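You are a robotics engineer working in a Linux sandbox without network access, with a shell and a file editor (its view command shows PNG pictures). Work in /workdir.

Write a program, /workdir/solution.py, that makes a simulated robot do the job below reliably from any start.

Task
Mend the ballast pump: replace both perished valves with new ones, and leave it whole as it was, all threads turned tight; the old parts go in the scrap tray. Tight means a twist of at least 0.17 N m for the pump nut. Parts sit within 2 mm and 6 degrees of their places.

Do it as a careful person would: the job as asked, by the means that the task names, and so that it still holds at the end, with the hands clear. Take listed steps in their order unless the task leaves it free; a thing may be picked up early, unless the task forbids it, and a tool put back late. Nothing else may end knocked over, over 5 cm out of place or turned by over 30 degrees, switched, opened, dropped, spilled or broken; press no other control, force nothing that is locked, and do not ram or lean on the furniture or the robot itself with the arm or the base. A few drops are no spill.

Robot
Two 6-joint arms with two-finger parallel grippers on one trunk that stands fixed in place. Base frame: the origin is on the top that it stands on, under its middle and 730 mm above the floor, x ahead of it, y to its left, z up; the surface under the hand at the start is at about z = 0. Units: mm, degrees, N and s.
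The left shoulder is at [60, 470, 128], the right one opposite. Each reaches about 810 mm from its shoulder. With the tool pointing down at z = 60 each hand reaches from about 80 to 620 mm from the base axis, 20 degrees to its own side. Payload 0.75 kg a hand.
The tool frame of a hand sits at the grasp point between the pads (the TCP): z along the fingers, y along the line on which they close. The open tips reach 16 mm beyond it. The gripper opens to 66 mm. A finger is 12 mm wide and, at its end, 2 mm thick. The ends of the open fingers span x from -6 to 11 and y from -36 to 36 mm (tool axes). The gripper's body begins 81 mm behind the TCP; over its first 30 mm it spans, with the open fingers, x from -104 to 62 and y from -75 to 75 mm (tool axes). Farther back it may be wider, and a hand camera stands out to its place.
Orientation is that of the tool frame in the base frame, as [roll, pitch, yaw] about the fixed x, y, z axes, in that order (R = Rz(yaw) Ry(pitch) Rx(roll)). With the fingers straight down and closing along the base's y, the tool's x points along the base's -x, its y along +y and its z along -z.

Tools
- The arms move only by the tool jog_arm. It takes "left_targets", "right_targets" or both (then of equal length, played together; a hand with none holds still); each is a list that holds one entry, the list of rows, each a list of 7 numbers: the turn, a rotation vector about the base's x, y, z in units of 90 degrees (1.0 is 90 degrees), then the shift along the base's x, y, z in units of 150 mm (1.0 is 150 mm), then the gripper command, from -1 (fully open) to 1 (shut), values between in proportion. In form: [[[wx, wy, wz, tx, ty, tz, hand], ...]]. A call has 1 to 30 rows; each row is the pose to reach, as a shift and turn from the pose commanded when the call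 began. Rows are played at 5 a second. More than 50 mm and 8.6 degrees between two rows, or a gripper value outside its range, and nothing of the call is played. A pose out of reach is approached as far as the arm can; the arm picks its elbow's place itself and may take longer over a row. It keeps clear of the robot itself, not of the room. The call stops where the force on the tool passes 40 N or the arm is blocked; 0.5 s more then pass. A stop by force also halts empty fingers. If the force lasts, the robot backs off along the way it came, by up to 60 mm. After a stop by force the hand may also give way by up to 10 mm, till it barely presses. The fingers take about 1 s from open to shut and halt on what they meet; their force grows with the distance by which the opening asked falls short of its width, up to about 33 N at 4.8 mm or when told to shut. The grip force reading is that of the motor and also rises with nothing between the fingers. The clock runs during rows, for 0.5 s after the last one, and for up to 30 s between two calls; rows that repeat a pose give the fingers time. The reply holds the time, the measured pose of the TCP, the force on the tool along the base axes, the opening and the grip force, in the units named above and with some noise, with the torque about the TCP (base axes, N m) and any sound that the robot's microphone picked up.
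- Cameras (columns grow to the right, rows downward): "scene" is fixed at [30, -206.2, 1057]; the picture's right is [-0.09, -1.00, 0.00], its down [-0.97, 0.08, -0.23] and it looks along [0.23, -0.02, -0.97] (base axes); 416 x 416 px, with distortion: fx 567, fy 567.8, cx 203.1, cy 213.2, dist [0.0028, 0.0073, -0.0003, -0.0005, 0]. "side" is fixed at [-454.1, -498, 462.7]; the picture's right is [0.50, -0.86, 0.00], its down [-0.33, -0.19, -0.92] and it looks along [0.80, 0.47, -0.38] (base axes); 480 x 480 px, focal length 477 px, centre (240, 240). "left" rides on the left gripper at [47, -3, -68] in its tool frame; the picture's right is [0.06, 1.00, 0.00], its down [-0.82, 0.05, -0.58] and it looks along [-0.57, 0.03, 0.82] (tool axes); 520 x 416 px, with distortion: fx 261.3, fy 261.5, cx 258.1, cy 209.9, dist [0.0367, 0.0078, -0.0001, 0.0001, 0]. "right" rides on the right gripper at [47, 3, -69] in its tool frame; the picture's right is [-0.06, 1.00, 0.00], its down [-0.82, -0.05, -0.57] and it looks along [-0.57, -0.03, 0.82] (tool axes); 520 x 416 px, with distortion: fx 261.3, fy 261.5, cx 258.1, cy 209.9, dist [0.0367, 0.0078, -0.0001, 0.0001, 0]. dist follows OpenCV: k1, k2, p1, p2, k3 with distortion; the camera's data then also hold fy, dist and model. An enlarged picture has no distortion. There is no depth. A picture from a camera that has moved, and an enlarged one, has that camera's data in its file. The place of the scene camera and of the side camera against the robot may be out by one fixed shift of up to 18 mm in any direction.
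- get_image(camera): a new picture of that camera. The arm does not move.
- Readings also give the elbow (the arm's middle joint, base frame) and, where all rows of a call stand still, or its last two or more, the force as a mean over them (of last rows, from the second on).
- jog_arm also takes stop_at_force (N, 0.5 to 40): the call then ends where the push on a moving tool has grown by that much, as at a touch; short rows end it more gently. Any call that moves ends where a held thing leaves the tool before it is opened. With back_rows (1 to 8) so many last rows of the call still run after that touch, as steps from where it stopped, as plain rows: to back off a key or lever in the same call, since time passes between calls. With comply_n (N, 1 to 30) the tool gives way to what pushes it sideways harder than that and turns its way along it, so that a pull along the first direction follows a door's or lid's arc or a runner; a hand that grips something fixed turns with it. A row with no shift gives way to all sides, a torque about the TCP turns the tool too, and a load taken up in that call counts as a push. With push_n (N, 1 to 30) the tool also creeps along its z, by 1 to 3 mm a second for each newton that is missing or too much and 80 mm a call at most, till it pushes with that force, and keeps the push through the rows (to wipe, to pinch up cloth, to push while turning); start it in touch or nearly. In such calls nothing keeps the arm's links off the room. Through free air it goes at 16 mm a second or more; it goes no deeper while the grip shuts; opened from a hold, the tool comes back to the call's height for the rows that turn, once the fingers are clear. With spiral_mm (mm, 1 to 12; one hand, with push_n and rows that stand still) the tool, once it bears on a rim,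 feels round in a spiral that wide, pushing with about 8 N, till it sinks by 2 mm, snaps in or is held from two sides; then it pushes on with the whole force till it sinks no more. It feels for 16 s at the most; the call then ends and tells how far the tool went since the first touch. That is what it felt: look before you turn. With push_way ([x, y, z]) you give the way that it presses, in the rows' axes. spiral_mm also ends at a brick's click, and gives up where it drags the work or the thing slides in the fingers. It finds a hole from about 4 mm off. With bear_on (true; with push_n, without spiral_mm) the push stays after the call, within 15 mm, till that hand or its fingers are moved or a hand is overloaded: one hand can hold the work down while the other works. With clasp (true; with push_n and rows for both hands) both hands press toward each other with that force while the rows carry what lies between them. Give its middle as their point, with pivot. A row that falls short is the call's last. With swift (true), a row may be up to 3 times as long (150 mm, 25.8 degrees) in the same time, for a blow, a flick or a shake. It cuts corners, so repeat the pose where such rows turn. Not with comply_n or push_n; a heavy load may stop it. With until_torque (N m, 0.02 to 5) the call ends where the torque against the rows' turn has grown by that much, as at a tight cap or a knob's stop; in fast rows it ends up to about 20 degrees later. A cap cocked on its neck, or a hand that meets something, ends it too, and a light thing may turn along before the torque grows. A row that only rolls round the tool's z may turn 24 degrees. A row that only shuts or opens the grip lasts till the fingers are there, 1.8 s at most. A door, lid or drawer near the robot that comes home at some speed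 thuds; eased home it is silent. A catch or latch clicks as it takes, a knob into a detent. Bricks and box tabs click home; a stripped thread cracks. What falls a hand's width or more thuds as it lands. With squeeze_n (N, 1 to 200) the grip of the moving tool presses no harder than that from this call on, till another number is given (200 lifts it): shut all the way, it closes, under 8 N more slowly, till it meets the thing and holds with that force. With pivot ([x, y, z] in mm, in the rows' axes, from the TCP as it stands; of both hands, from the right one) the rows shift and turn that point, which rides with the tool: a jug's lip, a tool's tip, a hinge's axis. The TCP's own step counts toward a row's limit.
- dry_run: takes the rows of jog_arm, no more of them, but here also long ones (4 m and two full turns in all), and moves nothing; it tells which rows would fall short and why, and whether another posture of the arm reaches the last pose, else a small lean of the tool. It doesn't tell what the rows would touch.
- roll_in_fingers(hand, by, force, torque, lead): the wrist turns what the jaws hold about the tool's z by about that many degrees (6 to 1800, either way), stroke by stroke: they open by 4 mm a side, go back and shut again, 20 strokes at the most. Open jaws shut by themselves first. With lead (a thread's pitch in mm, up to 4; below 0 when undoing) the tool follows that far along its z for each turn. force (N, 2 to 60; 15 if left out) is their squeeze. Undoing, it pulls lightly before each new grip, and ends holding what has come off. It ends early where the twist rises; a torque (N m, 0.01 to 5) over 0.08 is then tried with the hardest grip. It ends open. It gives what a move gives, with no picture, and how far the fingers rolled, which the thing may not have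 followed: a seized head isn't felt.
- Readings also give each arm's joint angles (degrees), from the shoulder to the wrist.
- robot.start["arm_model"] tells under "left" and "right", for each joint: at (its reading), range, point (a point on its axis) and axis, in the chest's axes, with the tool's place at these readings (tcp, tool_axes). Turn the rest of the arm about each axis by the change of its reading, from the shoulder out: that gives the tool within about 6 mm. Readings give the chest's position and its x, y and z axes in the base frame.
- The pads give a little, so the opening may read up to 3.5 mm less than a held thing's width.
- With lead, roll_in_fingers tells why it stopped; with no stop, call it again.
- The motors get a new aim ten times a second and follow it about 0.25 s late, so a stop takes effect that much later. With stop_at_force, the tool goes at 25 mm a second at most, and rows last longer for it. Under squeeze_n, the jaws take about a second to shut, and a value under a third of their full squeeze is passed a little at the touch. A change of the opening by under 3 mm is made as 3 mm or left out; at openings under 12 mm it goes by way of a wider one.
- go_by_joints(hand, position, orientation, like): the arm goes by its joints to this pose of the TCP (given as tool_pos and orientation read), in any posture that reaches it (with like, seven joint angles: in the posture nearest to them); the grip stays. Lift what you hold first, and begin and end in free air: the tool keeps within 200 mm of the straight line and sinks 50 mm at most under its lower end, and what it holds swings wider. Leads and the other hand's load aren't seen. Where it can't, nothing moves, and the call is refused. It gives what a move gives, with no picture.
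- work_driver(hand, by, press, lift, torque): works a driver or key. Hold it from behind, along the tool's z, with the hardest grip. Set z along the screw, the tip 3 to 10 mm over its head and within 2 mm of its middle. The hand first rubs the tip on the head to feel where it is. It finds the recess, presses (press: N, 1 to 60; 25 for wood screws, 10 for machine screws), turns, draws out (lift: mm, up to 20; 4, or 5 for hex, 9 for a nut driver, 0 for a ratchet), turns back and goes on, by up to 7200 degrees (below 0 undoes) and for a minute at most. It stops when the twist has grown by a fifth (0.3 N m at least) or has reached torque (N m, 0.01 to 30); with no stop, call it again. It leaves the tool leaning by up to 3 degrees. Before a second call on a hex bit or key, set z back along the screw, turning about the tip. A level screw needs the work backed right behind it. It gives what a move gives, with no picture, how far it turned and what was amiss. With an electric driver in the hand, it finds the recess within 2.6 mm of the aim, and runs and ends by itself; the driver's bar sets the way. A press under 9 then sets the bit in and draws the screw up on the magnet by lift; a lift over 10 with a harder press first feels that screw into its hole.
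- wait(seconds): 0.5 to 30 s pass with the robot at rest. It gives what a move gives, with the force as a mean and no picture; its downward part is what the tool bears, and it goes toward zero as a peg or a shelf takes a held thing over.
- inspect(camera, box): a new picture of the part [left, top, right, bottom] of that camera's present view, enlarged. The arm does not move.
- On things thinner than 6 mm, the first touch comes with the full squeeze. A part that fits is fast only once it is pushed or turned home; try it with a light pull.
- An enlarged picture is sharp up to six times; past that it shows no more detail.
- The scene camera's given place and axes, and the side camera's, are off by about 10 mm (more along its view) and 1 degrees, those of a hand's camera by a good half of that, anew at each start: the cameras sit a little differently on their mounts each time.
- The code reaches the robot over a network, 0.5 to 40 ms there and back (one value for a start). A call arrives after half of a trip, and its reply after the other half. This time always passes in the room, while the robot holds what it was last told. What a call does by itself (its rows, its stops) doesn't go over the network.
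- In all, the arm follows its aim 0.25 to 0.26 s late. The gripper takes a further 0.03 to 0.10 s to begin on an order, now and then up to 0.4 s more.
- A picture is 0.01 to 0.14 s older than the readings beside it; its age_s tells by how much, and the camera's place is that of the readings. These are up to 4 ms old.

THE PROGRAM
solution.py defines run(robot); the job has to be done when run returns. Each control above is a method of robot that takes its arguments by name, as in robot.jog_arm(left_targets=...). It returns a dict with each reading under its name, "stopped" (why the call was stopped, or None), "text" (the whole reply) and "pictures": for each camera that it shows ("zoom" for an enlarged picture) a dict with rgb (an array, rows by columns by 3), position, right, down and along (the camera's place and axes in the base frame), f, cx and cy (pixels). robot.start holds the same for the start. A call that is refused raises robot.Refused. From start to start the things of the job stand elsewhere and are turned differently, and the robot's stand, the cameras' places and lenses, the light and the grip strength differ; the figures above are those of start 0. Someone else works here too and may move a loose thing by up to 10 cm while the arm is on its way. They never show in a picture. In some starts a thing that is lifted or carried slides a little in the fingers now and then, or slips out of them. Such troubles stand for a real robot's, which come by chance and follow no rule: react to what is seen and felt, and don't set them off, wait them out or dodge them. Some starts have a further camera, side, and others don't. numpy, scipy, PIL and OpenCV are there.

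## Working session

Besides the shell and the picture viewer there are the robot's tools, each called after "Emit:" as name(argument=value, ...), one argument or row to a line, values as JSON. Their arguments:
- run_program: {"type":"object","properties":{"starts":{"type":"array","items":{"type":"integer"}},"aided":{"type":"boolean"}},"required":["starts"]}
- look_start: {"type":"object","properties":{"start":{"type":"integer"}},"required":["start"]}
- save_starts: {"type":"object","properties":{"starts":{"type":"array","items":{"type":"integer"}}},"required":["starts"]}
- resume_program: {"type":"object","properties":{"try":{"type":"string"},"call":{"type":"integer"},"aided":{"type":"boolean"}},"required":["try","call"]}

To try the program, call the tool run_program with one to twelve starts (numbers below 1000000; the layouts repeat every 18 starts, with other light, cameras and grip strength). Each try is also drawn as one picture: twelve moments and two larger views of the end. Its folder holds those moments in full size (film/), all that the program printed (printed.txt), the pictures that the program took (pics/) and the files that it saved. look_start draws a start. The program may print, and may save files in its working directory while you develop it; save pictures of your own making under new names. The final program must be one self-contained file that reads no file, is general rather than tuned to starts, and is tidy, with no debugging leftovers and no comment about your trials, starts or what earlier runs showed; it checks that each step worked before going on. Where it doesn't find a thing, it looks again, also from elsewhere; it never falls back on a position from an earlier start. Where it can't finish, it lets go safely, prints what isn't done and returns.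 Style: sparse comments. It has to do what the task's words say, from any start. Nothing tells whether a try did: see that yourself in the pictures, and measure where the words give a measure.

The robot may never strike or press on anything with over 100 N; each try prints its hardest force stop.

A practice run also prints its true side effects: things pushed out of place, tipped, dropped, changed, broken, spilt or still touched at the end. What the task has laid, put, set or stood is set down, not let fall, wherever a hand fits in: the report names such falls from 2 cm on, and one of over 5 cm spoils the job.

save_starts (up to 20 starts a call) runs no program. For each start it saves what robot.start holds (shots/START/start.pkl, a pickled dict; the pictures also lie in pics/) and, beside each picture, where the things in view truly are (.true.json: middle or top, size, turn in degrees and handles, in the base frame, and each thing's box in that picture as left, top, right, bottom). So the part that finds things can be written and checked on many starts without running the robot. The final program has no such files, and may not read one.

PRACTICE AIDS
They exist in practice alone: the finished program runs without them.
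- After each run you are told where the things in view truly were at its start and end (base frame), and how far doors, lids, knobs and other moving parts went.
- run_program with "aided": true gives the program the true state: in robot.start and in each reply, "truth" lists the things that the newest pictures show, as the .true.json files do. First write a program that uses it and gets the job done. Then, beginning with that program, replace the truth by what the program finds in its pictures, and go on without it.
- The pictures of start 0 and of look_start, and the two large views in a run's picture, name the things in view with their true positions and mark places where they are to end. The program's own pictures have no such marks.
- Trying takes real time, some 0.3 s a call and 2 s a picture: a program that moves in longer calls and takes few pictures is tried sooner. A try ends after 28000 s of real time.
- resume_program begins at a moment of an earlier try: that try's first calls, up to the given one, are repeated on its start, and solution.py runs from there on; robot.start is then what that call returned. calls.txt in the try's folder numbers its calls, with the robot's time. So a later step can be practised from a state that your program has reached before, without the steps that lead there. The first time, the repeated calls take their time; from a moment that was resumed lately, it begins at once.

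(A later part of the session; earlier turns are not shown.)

Emit:
run_program(
  starts=[0,1,2,3,7,12,14,15],
  aided=true,
)

```text
start 0: the program ran to its end; ended at 57 s after 55 calls; force stops 0; side effects: none; picture: runs/005_start0/film.png
truly, at the start (base frame, mm): new valve middle [366.0, -50.0, 12.0], turned 24.0 degrees; new valve middle [139.0, -50.0, 12.0], turned 115.0 degrees; valve plate middle [270.0, -100.0, 52.0], turned -90.0 degrees; pump head middle [262.0, -100.0, 70.0], turned -90.0 degrees; clamp bar middle [270.0, -100.0, 86.0], turned -90.0 degrees; pump nut middle [270.0, -55.0, 96.0], turned -90.0 degrees; pump nut middle [270.0, -145.0, 96.0], turned -90.0 degrees; scrap tray top [76.0, -256.0, 4.0], turned 120.0 degrees; large gear middle [290.0, 446.0, 38.0], turned -90.0 degrees; large gear middle [290.0, 524.0, 38.0], turned -90.0 degrees; gear holder middle [290.0, 485.0, 10.0], turned -90.0 degrees; beacon mast middle [322.0, -607.0, 31.0], turned -90.0 degrees; snorkel mast middle [322.0, -645.0, 34.0], turned -90.0 degrees; bronze bush middle [185.0, 350.0, 8.0], turned -90.0 degrees; periscope middle [322.0, -683.0, 45.0], turned -90.0 degrees; bearing bar middle [410.0, 290.0, 17.0], turned -90.0 degrees
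truly, at the end (base frame, mm): new valve middle [366.0, -50.0, 12.0], turned 24.0 degrees; new valve middle [139.0, -50.0, 12.0], turned 115.0 degrees; valve plate middle [270.0, -100.0, 52.0], turned -90.0 degrees; pump head middle [262.0, -100.0, 70.0], turned -90.0 degrees; clamp bar middle [270.0, -100.0, 86.0], turned -90.0 degrees; pump nut middle [270.0, -55.0, 96.0], turned -90.0 degrees; pump nut middle [270.0, -145.0, 96.0], turned -90.0 degrees; scrap tray top [76.0, -256.0, 4.0], turned 120.0 degrees; gearbox nut middle [257.0, 95.0, 7.0], turned -90.0 degrees; drive joint middle [325.0, 95.0, 15.0], turned -90.0 degrees; gearbox nut middle [195.0, 95.0, 7.0], turned -90.0 degrees; drive joint middle [380.0, 95.0, 15.0], turned -90.0 degrees; bronze bush middle [185.0, 185.0, 8.0], turned -90.0 degrees; large gear middle [290.0, 446.0, 38.0], turned -90.0 degrees; large gear middle [290.0, 524.0, 38.0], turned -90.0 degrees; gear holder middle [290.0, 485.0, 10.0], turned -90.0 degrees
t 67.7606852054596

start 1: the program ran to its end; ended at 57 s after 55 calls; force stops 0; side effects: none; picture: runs/005_start1/film.png
truly, at the start (base frame, mm): new valve middle [330.0, -65.0, 12.0], turned 74.0 degrees; new valve middle [228.0, -6.0, 12.0], turned 23.0 degrees; valve plate middle [220.0, -100.0, 52.0], turned -90.0 degrees; pump head middle [211.0, -100.0, 70.0], turned -90.0 degrees; clamp bar middle [220.0, -100.0, 86.0], turned -90.0 degrees; pump nut middle [220.0, -55.0, 96.0], turned -90.0 degrees; pump nut middle [220.0, -145.0, 96.0], turned -90.0 degrees; scrap tray top [234.0, -320.0, 4.0], turned 149.0 degrees; leaflet middle [539.0, 320.0, 133.0], turned -90.0 degrees; large gear middle [240.0, 446.0, 38.0], turned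 -90.0 degrees; leaflet middle [552.0, -261.0, 133.0], turned -93.0 degrees; large gear middle [240.0, 524.0, 38.0], turned -90.0 degrees; gear holder middle [240.0, 485.0, 10.0], turned -90.0 degrees; bar rest middle [360.0, 310.0, 7.0], turned -90.0 degrees; bearing bar middle [360.0, 290.0, 17.0], turned -90.0 degrees; scrap tray middle [234.0, -320.0, 11.0], turned -31.0 degrees
truly, at the end (base frame, mm): new valve middle [330.0, -65.0, 12.0], turned 74.0 degrees; new valve middle [228.0, -6.0, 12.0], turned 23.0 degrees; valve plate middle [220.0, -100.0, 52.0], turned -90.0 degrees; pump head middle [211.0, -100.0, 70.0], turned -90.0 degrees; clamp bar middle [220.0, -100.0, 86.0], turned -90.0 degrees; pump nut middle [220.0, -55.0, 96.0], turned -90.0 degrees; pump nut middle [220.0, -145.0, 96.0], turned -90.0 degrees; scrap tray top [234.0, -320.0, 4.0], turned 149.0 degrees; drive joint middle [275.0, 95.0, 15.0], turned -90.0 degrees; gearbox nut middle [207.0, 95.0, 7.0], turned -90.0 degrees; gearbox nut middle [145.0, 95.0, 7.0], turned -90.0 degrees; leaflet middle [539.0, 320.0, 133.0], turned -90.0 degrees; large gear middle [240.0, 446.0, 38.0], turned -90.0 degrees; large gear middle [240.0, 524.0, 38.0], turned -90.0 degrees; gear holder middle [240.0, 485.0, 10.0], turned -90.0 degrees; bar rest middle [360.0, 310.0, 7.0], turned -90.0 degrees
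t 69.12590050697327

start 2: the program ran to its end; ended at 59 s after 55 calls; force stops 0; side effects: none; picture: runs/005_start2/film.png
truly, at the start (base frame, mm): new valve middle [312.0, -7.0, 12.0], turned -90.0 degrees; new valve middle [298.0, 33.0, 12.0], turned -105.0 degrees; valve plate middle [320.0, -100.0, 52.0], turned -90.0 degrees; pump head middle [312.0, -100.0, 70.0], turned -90.0 degrees; clamp bar middle [320.0, -100.0, 86.0], turned -90.0 degrees; pump nut middle [320.0, -55.0, 96.0], turned -90.0 degrees; pump nut middle [320.0, -145.0, 96.0], turned -90.0 degrees; scrap tray top [284.0, -240.0, 4.0], turned -20.0 degrees; large gear middle [340.0, 446.0, 38.0], turned -90.0 degrees; large gear middle [340.0, 524.0, 38.0], turned -90.0 degrees; gear holder middle [340.0, 485.0, 10.0], turned -90.0 degrees; leaflet middle [555.0, -276.0, 133.0], turned -80.0 degrees; scrap tray middle [284.0, -240.0, 11.0], turned 160.0 degrees; bar rest middle [460.0, 310.0, 7.0], turned -90.0 degrees; bearing bar middle [460.0, 290.0, 17.0], turned -90.0 degrees; bronze bush middle [235.0, 350.0, 8.0], turned -90.0 degrees
truly, at the end (base frame, mm): new valve middle [312.0, -7.0, 12.0], turned -90.0 degrees; new valve middle [298.0, 33.0, 12.0], turned -105.0 degrees; valve plate middle [320.0, -100.0, 52.0], turned -90.0 degrees; pump head middle [312.0, -100.0, 70.0], turned -90.0 degrees; clamp bar middle [320.0, -100.0, 86.0], turned -90.0 degrees; pump nut middle [320.0, -55.0, 96.0], turned -90.0 degrees; pump nut middle [320.0, -145.0, 96.0], turned -90.0 degrees; scrap tray top [284.0, -240.0, 4.0], turned -20.0 degrees; large gear middle [340.0, 446.0, 38.0], turned -90.0 degrees; large gear middle [340.0, 524.0, 38.0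], turned -90.0 degrees; gear holder middle [340.0, 485.0, 10.0], turned -90.0 degrees; drive joint middle [375.0, 95.0, 15.0], turned -90.0 degrees; gearbox nut middle [307.0, 95.0, 7.0], turned -90.0 degrees; gearbox nut middle [245.0, 95.0, 7.0], turned -90.0 degrees; drive joint middle [430.0, 95.0, 15.0], turned -90.0 degrees; scrap tray middle [284.0, -240.0, 11.0], turned 160.0 degrees
t 68.33499908447266

start 3: the program ran to its end; ended at 62 s after 55 calls; force stops 0; side effects: none; picture: runs/005_start3/film.png
truly, at the start (base frame, mm): new valve middle [314.0, 11.0, 12.0], turned 38.0 degrees; new valve middle [20.0, -153.0, 12.0], turned 155.0 degrees; valve plate middle [220.0, -100.0, 52.0], turned -90.0 degrees; pump head middle [212.0, -100.0, 70.0], turned -90.0 degrees; clamp bar middle [220.0, -100.0, 86.0], turned -90.0 degrees; pump nut middle [220.0, -55.0, 96.0], turned -90.0 degrees; pump nut middle [220.0, -145.0, 96.0], turned -90.0 degrees; scrap tray top [286.0, -325.0, 4.0], turned 106.0 degrees; scrap tray middle [286.0, -325.0, 11.0], turned -74.0 degrees; leaflet middle [539.0, 320.0, 133.0], turned -90.0 degrees; large gear middle [240.0, 446.0, 38.0], turned -90.0 degrees; large gear middle [240.0, 524.0, 38.0], turned -90.0 degrees; gear holder middle [240.0, 485.0, 10.0], turned -90.0 degrees; bearing bar middle [360.0, 290.0, 17.0], turned -90.0 degrees; bar rest middle [360.0, 310.0, 7.0], turned -90.0 degrees; beacon mast middle [272.0, -607.0, 31.0], turned -90.0 degrees
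truly, at the end (base frame, mm): new valve middle [314.0, 11.0, 12.0], turned 38.0 degrees; new valve middle [20.0, -153.0, 12.0], turned 155.0 degrees; valve plate middle [220.0, -100.0, 52.0], turned -90.0 degrees; pump head middle [212.0, -100.0, 70.0], turned -90.0 degrees; clamp bar middle [220.0, -100.0, 86.0], turned -90.0 degrees; pump nut middle [220.0, -55.0, 96.0], turned -90.0 degrees; pump nut middle [220.0, -145.0, 96.0], turned -90.0 degrees; scrap tray top [286.0, -325.0, 4.0], turned 106.0 degrees; drive joint middle [275.0, 95.0, 15.0], turned -90.0 degrees; gearbox nut middle [207.0, 95.0, 7.0], turned -90.0 degrees; gearbox nut middle [145.0, 95.0, 7.0], turned -90.0 degrees; drive joint middle [330.0, 95.0, 15.0], turned -90.0 degrees; bronze bush middle [135.0, 185.0, 8.0], turned -90.0 degrees; leaflet middle [539.0, 320.0, 133.0], turned -90.0 degrees; large gear middle [240.0, 446.0, 38.0], turned -90.0 degrees; large gear middle [240.0, 524.0, 38.0], turned -90.0 degrees
t 73.70049715042114

start 7: the program ran to its end; ended at 60 s after 55 calls; force stops 0; side effects: none; picture: runs/005_start7/film.png
truly, at the start (base frame, mm): new valve middle [240.0, -121.0, 12.0], turned 96.0 degrees; new valve middle [215.0, -300.0, 12.0], turned 86.0 degrees; valve plate middle [320.0, -100.0, 52.0], turned -90.0 degrees; pump head middle [312.0, -100.0, 70.0], turned -90.0 degrees; clamp bar middle [320.0, -100.0, 86.0], turned -90.0 degrees; pump nut middle [320.0, -55.0, 96.0], turned -90.0 degrees; pump nut middle [320.0, -145.0, 96.0], turned -90.0 degrees; scrap tray top [403.0, -303.0, 4.0], turned 110.0 degrees; large gear middle [340.0, 446.0, 38.0], turned -90.0 degrees; large gear middle [340.0, 524.0, 38.0],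 turned -90.0 degrees; gear holder middle [340.0, 485.0, 10.0], turned -90.0 degrees; scrap tray middle [403.0, -303.0, 11.0], turned -70.0 degrees; bronze bush middle [235.0, 350.0, 8.0], turned -90.0 degrees; beacon mast middle [372.0, -607.0, 31.0], turned -90.0 degrees; bronze bush middle [235.0, 295.0, 8.0], turned -90.0 degrees; snorkel mast middle [372.0, -645.0, 34.0], turned -90.0 degrees
truly, at the end (base frame, mm): new valve middle [240.0, -121.0, 12.0], turned 96.0 degrees; new valve middle [215.0, -300.0, 12.0], turned 86.0 degrees; valve plate middle [320.0, -100.0, 52.0], turned -90.0 degrees; pump head middle [312.0, -100.0, 70.0], turned -90.0 degrees; clamp bar middle [320.0, -100.0, 86.0], turned -90.0 degrees; pump nut middle [320.0, -55.0, 96.0], turned -90.0 degrees; pump nut middle [320.0, -145.0, 96.0], turned -90.0 degrees; scrap tray top [403.0, -303.0, 4.0], turned 110.0 degrees; drive joint middle [375.0, 95.0, 15.0], turned -90.0 degrees; gearbox nut middle [307.0, 95.0, 7.0], turned -90.0 degrees; gearbox nut middle [245.0, 95.0, 7.0], turned -90.0 degrees; drive joint middle [430.0, 95.0, 15.0], turned -90.0 degrees; large gear middle [340.0, 446.0, 38.0], turned -90.0 degrees; large gear middle [340.0, 524.0, 38.0], turned -90.0 degrees; gear holder middle [340.0, 485.0, 10.0], turned -90.0 degrees; bronze bush middle [235.0, 185.0, 8.0], turned -90.0 degrees
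t 71.7325165271759

start 12: the program ran to its end; ended at 57 s after 55 calls; force stops 0; side effects: none; picture: runs/005_start12/film.png
truly, at the start (base frame, mm): new valve middle [190.0, -140.0, 12.0], turned -37.0 degrees; new valve middle [216.0, -46.0, 12.0], turned -177.0 degrees; valve plate middle [320.0, -100.0, 52.0], turned -90.0 degrees; pump head middle [311.0, -100.0, 70.0], turned -90.0 degrees; clamp bar middle [320.0, -100.0, 86.0], turned -90.0 degrees; pump nut middle [320.0, -55.0, 96.0], turned -90.0 degrees; pump nut middle [320.0, -145.0, 96.0], turned -90.0 degrees; scrap tray top [351.0, -317.0, 4.0], turned 67.0 degrees; large gear middle [340.0, 446.0, 38.0], turned -90.0 degrees; large gear middle [340.0, 524.0, 38.0], turned -90.0 degrees; gear holder middle [340.0, 485.0, 10.0], turned -90.0 degrees; scrap tray middle [351.0, -317.0, 11.0], turned -113.0 degrees; bar rest middle [460.0, 310.0, 7.0], turned -90.0 degrees; bearing bar middle [460.0, 290.0, 17.0], turned -90.0 degrees; bronze bush middle [235.0, 350.0, 8.0], turned -90.0 degrees; leaflet middle [639.0, 320.0, 133.0], turned -90.0 degrees
truly, at the end (base frame, mm): new valve middle [190.0, -140.0, 12.0], turned -37.0 degrees; new valve middle [216.0, -46.0, 12.0], turned -177.0 degrees; valve plate middle [320.0, -100.0, 52.0], turned -90.0 degrees; pump head middle [311.0, -100.0, 70.0], turned -90.0 degrees; clamp bar middle [320.0, -100.0, 86.0], turned -90.0 degrees; pump nut middle [320.0, -55.0, 96.0], turned -90.0 degrees; pump nut middle [320.0, -145.0, 96.0], turned -90.0 degrees; scrap tray top [351.0, -317.0, 4.0], turned 67.0 degrees; large gear middle [340.0, 446.0, 38.0], turned -90.0 degrees; large gear middle [340.0, 524.0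, 38.0], turned -90.0 degrees; drive joint middle [375.0, 95.0, 15.0], turned -90.0 degrees; gearbox nut middle [307.0, 95.0, 7.0], turned -90.0 degrees; gear holder middle [340.0, 485.0, 10.0], turned -90.0 degrees; gearbox nut middle [245.0, 95.0, 7.0], turned -90.0 degrees; drive joint middle [430.0, 95.0, 15.0], turned -90.0 degrees; bar rest middle [460.0, 310.0, 7.0], turned -90.0 degrees
t 67.0555648803711

start 14: the program ran to its end; ended at 62 s after 55 calls; force stops 0; side effects: none; picture: runs/005_start14/film.png
truly, at the start (base frame, mm): new valve middle [150.0, -49.0, 12.0], turned -178.0 degrees; new valve middle [322.0, -277.0, 12.0], turned -178.0 degrees; valve plate middle [220.0, -100.0, 52.0], turned -90.0 degrees; pump head middle [212.0, -100.0, 70.0], turned -90.0 degrees; clamp bar middle [220.0, -100.0, 86.0], turned -90.0 degrees; pump nut middle [220.0, -55.0, 96.0], turned -90.0 degrees; pump nut middle [220.0, -145.0, 96.0], turned -90.0 degrees; scrap tray top [240.0, -296.0, 4.0], turned 79.0 degrees; large gear middle [240.0, 446.0, 38.0], turned -90.0 degrees; large gear middle [240.0, 524.0, 38.0], turned -90.0 degrees; gear holder middle [240.0, 485.0, 10.0], turned -90.0 degrees; leaflet middle [467.0, -282.0, 133.0], turned -87.0 degrees; scrap tray middle [240.0, -296.0, 11.0], turned -101.0 degrees; bearing bar middle [360.0, 290.0, 17.0], turned -90.0 degrees; beacon mast middle [272.0, -607.0, 31.0], turned -90.0 degrees; bar rest middle [360.0, 310.0, 7.0], turned -90.0 degrees
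truly, at the end (base frame, mm): new valve middle [150.0, -49.0, 12.0], turned -178.0 degrees; new valve middle [322.0, -277.0, 12.0], turned -178.0 degrees; valve plate middle [220.0, -100.0, 52.0], turned -90.0 degrees; pump head middle [212.0, -100.0, 70.0], turned -90.0 degrees; clamp bar middle [220.0, -100.0, 86.0], turned -90.0 degrees; pump nut middle [220.0, -55.0, 96.0], turned -90.0 degrees; pump nut middle [220.0, -145.0, 96.0], turned -90.0 degrees; scrap tray top [240.0, -296.0, 4.0], turned 79.0 degrees; gearbox nut middle [207.0, 95.0, 7.0], turned -90.0 degrees; gearbox nut middle [145.0, 95.0, 7.0], turned -90.0 degrees; drive joint middle [330.0, 95.0, 15.0], turned -90.0 degrees; bronze bush middle [135.0, 185.0, 8.0], turned -90.0 degrees; bronze bush middle [135.0, 240.0, 8.0], turned -90.0 degrees; large gear middle [240.0, 446.0, 38.0], turned -90.0 degrees; large gear middle [240.0, 524.0, 38.0], turned -90.0 degrees; gear holder middle [240.0, 485.0, 10.0], turned -90.0 degrees
t 73.56244492530823

start 15: the program ran to its end; ended at 60 s after 55 calls; force stops 0; side effects: none; picture: runs/005_start15/film.png
truly, at the start (base frame, mm): new valve middle [166.0, -310.0, 12.0], turned 33.0 degrees; new valve middle [155.0, -146.0, 12.0], turned -2.0 degrees; valve plate middle [320.0, -150.0, 52.0], turned -90.0 degrees; pump head middle [312.0, -150.0, 70.0], turned -90.0 degrees; clamp bar middle [320.0, -150.0, 86.0], turned -90.0 degrees; pump nut middle [320.0, -105.0, 96.0], turned -90.0 degrees; pump nut middle [320.0, -195.0, 96.0], turned -90.0 degrees; scrap tray top [311.0, -301.0, 4.0], turned -17.0 degrees; large gear middle [340.0, 474.0, 38.0], turned -90.0 degrees; large gear middle [340.0, 396.0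, 38.0], turned -90.0 degrees; gear holder middle [340.0, 435.0, 10.0], turned -90.0 degrees; scrap tray middle [311.0, -301.0, 11.0], turned 163.0 degrees; bar rest middle [460.0, 260.0, 7.0], turned -90.0 degrees; bearing bar middle [460.0, 240.0, 17.0], turned -90.0 degrees; bronze bush middle [235.0, 300.0, 8.0], turned -90.0 degrees; leaflet middle [639.0, 270.0, 133.0], turned -90.0 degrees
truly, at the end (base frame, mm): new valve middle [166.0, -310.0, 12.0], turned 33.0 degrees; new valve middle [155.0, -146.0, 12.0], turned -2.0 degrees; valve plate middle [320.0, -150.0, 52.0], turned -90.0 degrees; pump head middle [312.0, -150.0, 70.0], turned -90.0 degrees; clamp bar middle [320.0, -150.0, 86.0], turned -90.0 degrees; pump nut middle [320.0, -105.0, 96.0], turned -90.0 degrees; pump nut middle [320.0, -195.0, 96.0], turned -90.0 degrees; scrap tray top [311.0, -301.0, 4.0], turned -17.0 degrees; large gear middle [340.0, 474.0, 38.0], turned -90.0 degrees; large gear middle [340.0, 396.0, 38.0], turned -90.0 degrees; gear holder middle [340.0, 435.0, 10.0], turned -90.0 degrees; drive joint middle [375.0, 45.0, 15.0], turned -90.0 degrees; gearbox nut middle [307.0, 45.0, 7.0], turned -90.0 degrees; gearbox nut middle [245.0, 45.0, 7.0], turned -90.0 degrees; drive joint middle [430.0, 45.0, 15.0], turned -90.0 degrees; leaflet middle [563.0, -182.0, 133.0], turned -86.0 degrees
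t 70.17869353294373
```

```bash
cd /workdir; ls runs; tail -qn1 runs/*/printed.txt | cut -c1-100
```

```text
002_start17
003_start0
004_start0
005_start0
005_start1
005_start12
005_start14
005_start15
005_start2
005_start3
005_start7
/workdir/runs/003_start0 3.13.15 (main, Aug  5 2026, 12:25:43) [GCC 15.3.0] ['.link', 'solution.py',
t 104.13678121566772
t 67.7606852054596
t 69.12590050697327
t 67.0555648803711
t 73.56244492530823
t 70.17869353294373
t 68.33499908447266
t 73.70049715042114
t 71.7325165271759
```

```bash
mkdir -p /workdir/src; cd /workdir; cat > src/a_head.py <<'EOF'
"""Mend the ballast pump with the right arm.

The hand camera is fitted to shape models of the fingers, the pump and its parts; every
grip and every placing is aimed by these fits and checked afterwards.
Units: mm, N and, unless a name says degrees, radians. Poses are 4 x 4 matrices.
"""
import cv2
import numpy as np
from scipy.spatial.transform import Rotation

DEG = np.pi / 180


class Trouble(Exception):
    """A step did not work."""


# ---------------------------------------------------------------- geometry

def unit(v):
    return v / np.maximum(np.linalg.norm(v, axis=-1, keepdims=True), 1e-12)


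def pose(shift=(0, 0, 0), turn=(0, 0, 0)):
    T = np.eye(4)
    T[:3, :3] = cv2.Rodrigues(np.array(turn, float))[0]
    T[:3, 3] = shift
    return T


def flat(x, y, z=0.0, yaw=0.0):
    return pose((x, y, z), (0, 0, yaw))


def inverse(T):
    out = np.eye(4)
    out[:3, :3] = T[:3, :3].T
    out[:3, 3] = -T[:3, :3].T @ T[:3, 3]
    return out


def carry(T, points):
    return np.asarray(points, float) @ T[:3, :3].T + T[:3, 3]


def turn_of(R):
    return Rotation.from_matrix(R[:3, :3]).as_rotvec()


def six(T):
    return np.r_[T[:3, 3], turn_of(T)]


def gap(A, B):
    """Shift and turn from pose A to pose B, in the axes that both are given in."""
    return np.r_[B[:3, 3] - A[:3, 3], turn_of(B[:3, :3] @ A[:3, :3].T)]


def nudged(T, step):
    out = pose(T[:3, 3] + step[:3], step[3:])
    out[:3, :3] = out[:3, :3] @ T[:3, :3]
    return out


def shifted(T, x=0.0, y=0.0, z=0.0):
    return pose((x, y, z)) @ T


def yaw_of(T):
    return np.arctan2(T[1, 0], T[0, 0])


def tilt_of(T):
    return np.arccos(np.clip(abs(T[2, 2]), 0, 1))


def wrap(angle, period=2 * np.pi):
    return (angle + period / 2) % period - period / 2


def downward(x, y, z, yaw):
    """Tool pose with the fingers down; yaw is the heading of the camera's side of the hand."""
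    return flat(x, y, z, yaw) @ np.diag([1.0, -1, -1, 1])


def spread(mm, degrees):
    return np.r_[np.broadcast_to(mm, 3), np.broadcast_to(degrees, 3) * DEG]
EOF
cat > dev/common.py <<'EOF'
import pickle, glob, os, sys, json
import numpy as np
np.set_printoptions(precision=2, suppress=True, linewidth=220)
from PIL import Image
def load_src(g, upto='z'):
    for f in sorted(glob.glob('/workdir/src/*.py')):
        if os.path.basename(f)[0]<=upto: exec(compile(open(f).read(),f,'exec'),g)
EOF
cat > dev/fing.py <<'EOF'
from common import *
load_src(globals(),'a')
from scipy.optimize import least_squares
# silhouette points of the fingers, then a joint fit of finger shape and camera mounts
def undist(p,uv):
    K=np.array([[p['f'],0,p['cx']],[0,p['fy'],p['cy']],[0,0,1]])
    return cv2.undistortPoints(uv.reshape(-1,1,2).astype(float),K,p['dist']).reshape(-1,2)
def proj(p,P):
    x=P[:,:2]/P[:,2:]; r2=(x**2).sum(1,keepdims=True); d=p['dist']
    return x*(1+d[0]*r2+d[1]*r2**2)*[p['f'],p['fy']]+[p['cx'],p['cy']]
def segs(g,w):
    out=[]
    for s in (-1,1):
        y=w/2+g[0]
        P1=np.array([g[1],s*y,16]); P2=np.array([-g[1],s*y,16]); P3=np.array([g[1],s*(y+g[2]),16])
        out.append((P1,P2,.15,.85,8,s)); out.append((P2,P2+np.array([-g[3],s*g[6],-1])*50,.03,1,30,s)); out.append((P3+np.array([g[4],s*g[5],-1])*36,P3,0,.95,30,s))
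    return out
def samples(g,w,M):
    P=[];Q=[]
    for a,b,t0,t1,n,s in segs(g,w):
        t=np.linspace(t0,t1,n)[:,None]; P.append(a+(b-a)*t); Q.append(a+(b-a)*(t+.01*s))
    Mi=inverse(M); return carry(Mi,np.vstack(P)),carry(Mi,np.vstack(Q))
def measure(p,uv,n,rng):
    img=cv2.GaussianBlur(p['rgb'].astype(np.float32).mean(2),(0,0),.6)
    k=np.arange(-rng-3,rng+3.01,.5); xy=(uv[:,None]+k[None,:,None]*n[:,None]-.5).astype(np.float32)
    pr=cv2.remap(img,xy[...,0],xy[...,1],cv2.INTER_LINEAR,borderMode=cv2.BORDER_REPLICATE)
    lg=np.log(pr+8); gr=(lg[:,8:-4]-lg[:,4:-8]); j=gr.argmax(1)+6
    i=np.arange(len(uv)); lo=pr[i,j-5]; hi=pr[i,j+5]
    al=np.clip((pr[i[:,None],j[:,None]+np.arange(-5,6)]-lo[:,None])/(hi-lo+1e-6)[:,None],0,1)
    off=k[j]+2.75-al.sum(1)*.5
    ok=(gr.max(1)>.3)&(uv[:,0]>6)&(uv[:,0]<514)&(uv[:,1]<410)&(lo<70)
    return uv+off[:,None]*n,ok
data=[];M0=None
for d in sorted(glob.glob('/workdir/runs/005_*')):
    L=pickle.load(open(d+'/log.pkl','rb')); views=[]
    for l in L[1:]:
        if l['r']['pictures'] and l['tag'] in('g-0.2','g0.5','g-1','y90'):
            p=l['r']['pictures']['right']; views.append((p,l['state']['right_width']))
            C=np.eye(4); C[:3,:3]=np.c_[p['right'],p['down'],p['along']]; C[:3,3]=p['position']
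            T=np.eye(4); T[:3,:3]=l['R']; T[:3,3]=l['p']
            if d.endswith('t0'): print(l['state']['right_width'],six(inverse(T)@C)/[1,1,1,DEG,DEG,DEG])
            views[-1]+=(six(inverse(T)@C),)
    data.append(views)
m=np.mean([v[2] for vs in data for v in vs],0); M0=pose(m[:3],m[3:]); print('nominal',m[:3],np.round(m[3:],5).tolist())
g=np.array([0,6,2,.2,.2,.3,0]); X=np.zeros((len(data),6))
def res(g,X,obs):
    r=[]
    for vs,x,ob in zip(data,X,obs):
        for (p,w,_),(m,n,ok) in zip(vs,ob):
            P,_=samples(g,w,nudged(M0,x)); r.append(((proj(p,P)-m)*n).sum(1)[ok])
    return np.concatenate(r)
for rng in (40,25,12,6,3,2,2):
    obs=[]
    for vs,x in zip(data,X):
        ob=[]
        for p,w,_ in vs:
            P,Q=samples(g,w,nudged(M0,x)); uv=proj(p,P); t=unit(proj(p,Q)-uv); n=np.c_[-t[:,1],t[:,0]]
            m,ok=measure(p,uv,n,rng); ob.append((m,n,ok))
        obs.append(ob)
    def f(z):
        Xs=z[7:].reshape(-1,6)
        return np.r_[res(z[:7],Xs,obs)/.3,(Xs/spread(4,.5)).ravel()*1,(z[:7]-[0,6,2,.2,.2,.3,0])/[1,1,1,1,1,1,.05]]
    s=least_squares(f,np.r_[g,X.ravel()],loss='soft_l1',x_scale='jac',max_nfev=15); g=s.x[:7]; X=s.x[7:].reshape(-1,6)
    r=res(g,X,obs); print(rng,len(r),np.median(abs(r)),np.round(g,3).tolist())
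print(X/[1,1,1,DEG,DEG,DEG]); print((X/[1,1,1,DEG,DEG,DEG]).mean(0))
EOF
cd dev; time python3 fing.py
```

```text
40.0 [ 47.01   3.08 -67.1  -26.87 -28.51  90.19]
17.0 [ 47.19   3.17 -67.1  -26.92 -28.51  90.2 ]
65.6 [ 47.19   3.15 -67.   -26.9  -28.52  90.24]
65.6 [ 47.13   2.82 -67.22 -26.86 -28.48  90.22]
nominal [ 47.03   3.01 -66.99] [-0.46967, -0.49799, 1.57418]
40 4000 2.0639290367086636 [0.692, 5.797, 2.003, 0.185, 0.209, 0.336, 0.029]
25 4162 0.19310629505848453 [-0.065, 4.966, 2.196, 0.328, 0.224, 0.426, 0.095]
12 4152 0.11887595784583581 [-0.114, 4.961, 1.758, 0.367, 0.198, 0.447, 0.103]
6 4139 0.11640835020333323 [-0.113, 4.952, 1.809, 0.364, 0.2, 0.447, 0.102]
3 4135 0.11740219319800022 [-0.116, 4.954, 1.799, 0.363, 0.2, 0.447, 0.102]
2 4133 0.11819625030727253 [-0.118, 4.955, 1.786, 0.364, 0.2, 0.447, 0.102]
2 4135 0.11794051844656041 [-0.117, 4.956, 1.781, 0.363, 0.2, 0.448, 0.102]
[[ -4.44   0.57   3.66   0.43  -0.59  -0.27]
 [-12.66   0.42   3.16  -0.55  -0.06  -0.43]
 [-11.46   5.21   2.38   0.03  -0.63   0.76]
 [  7.34  -2.69 -10.37   0.08  -0.1    0.59]
 [ -2.97   0.07   4.37  -0.09   0.73   0.34]
 [  6.23  -5.14 -10.59  -0.4    0.19   0.87]
 [ -8.23   8.93  -2.5   -0.26  -0.21   0.03]
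 [ -2.62  -1.26  -9.1    0.    -0.1    0.13]]
[-3.6   0.76 -2.38 -0.1  -0.1   0.25]
real	0m15.149s
user	0m19.233s
sys	0m0.303s
```

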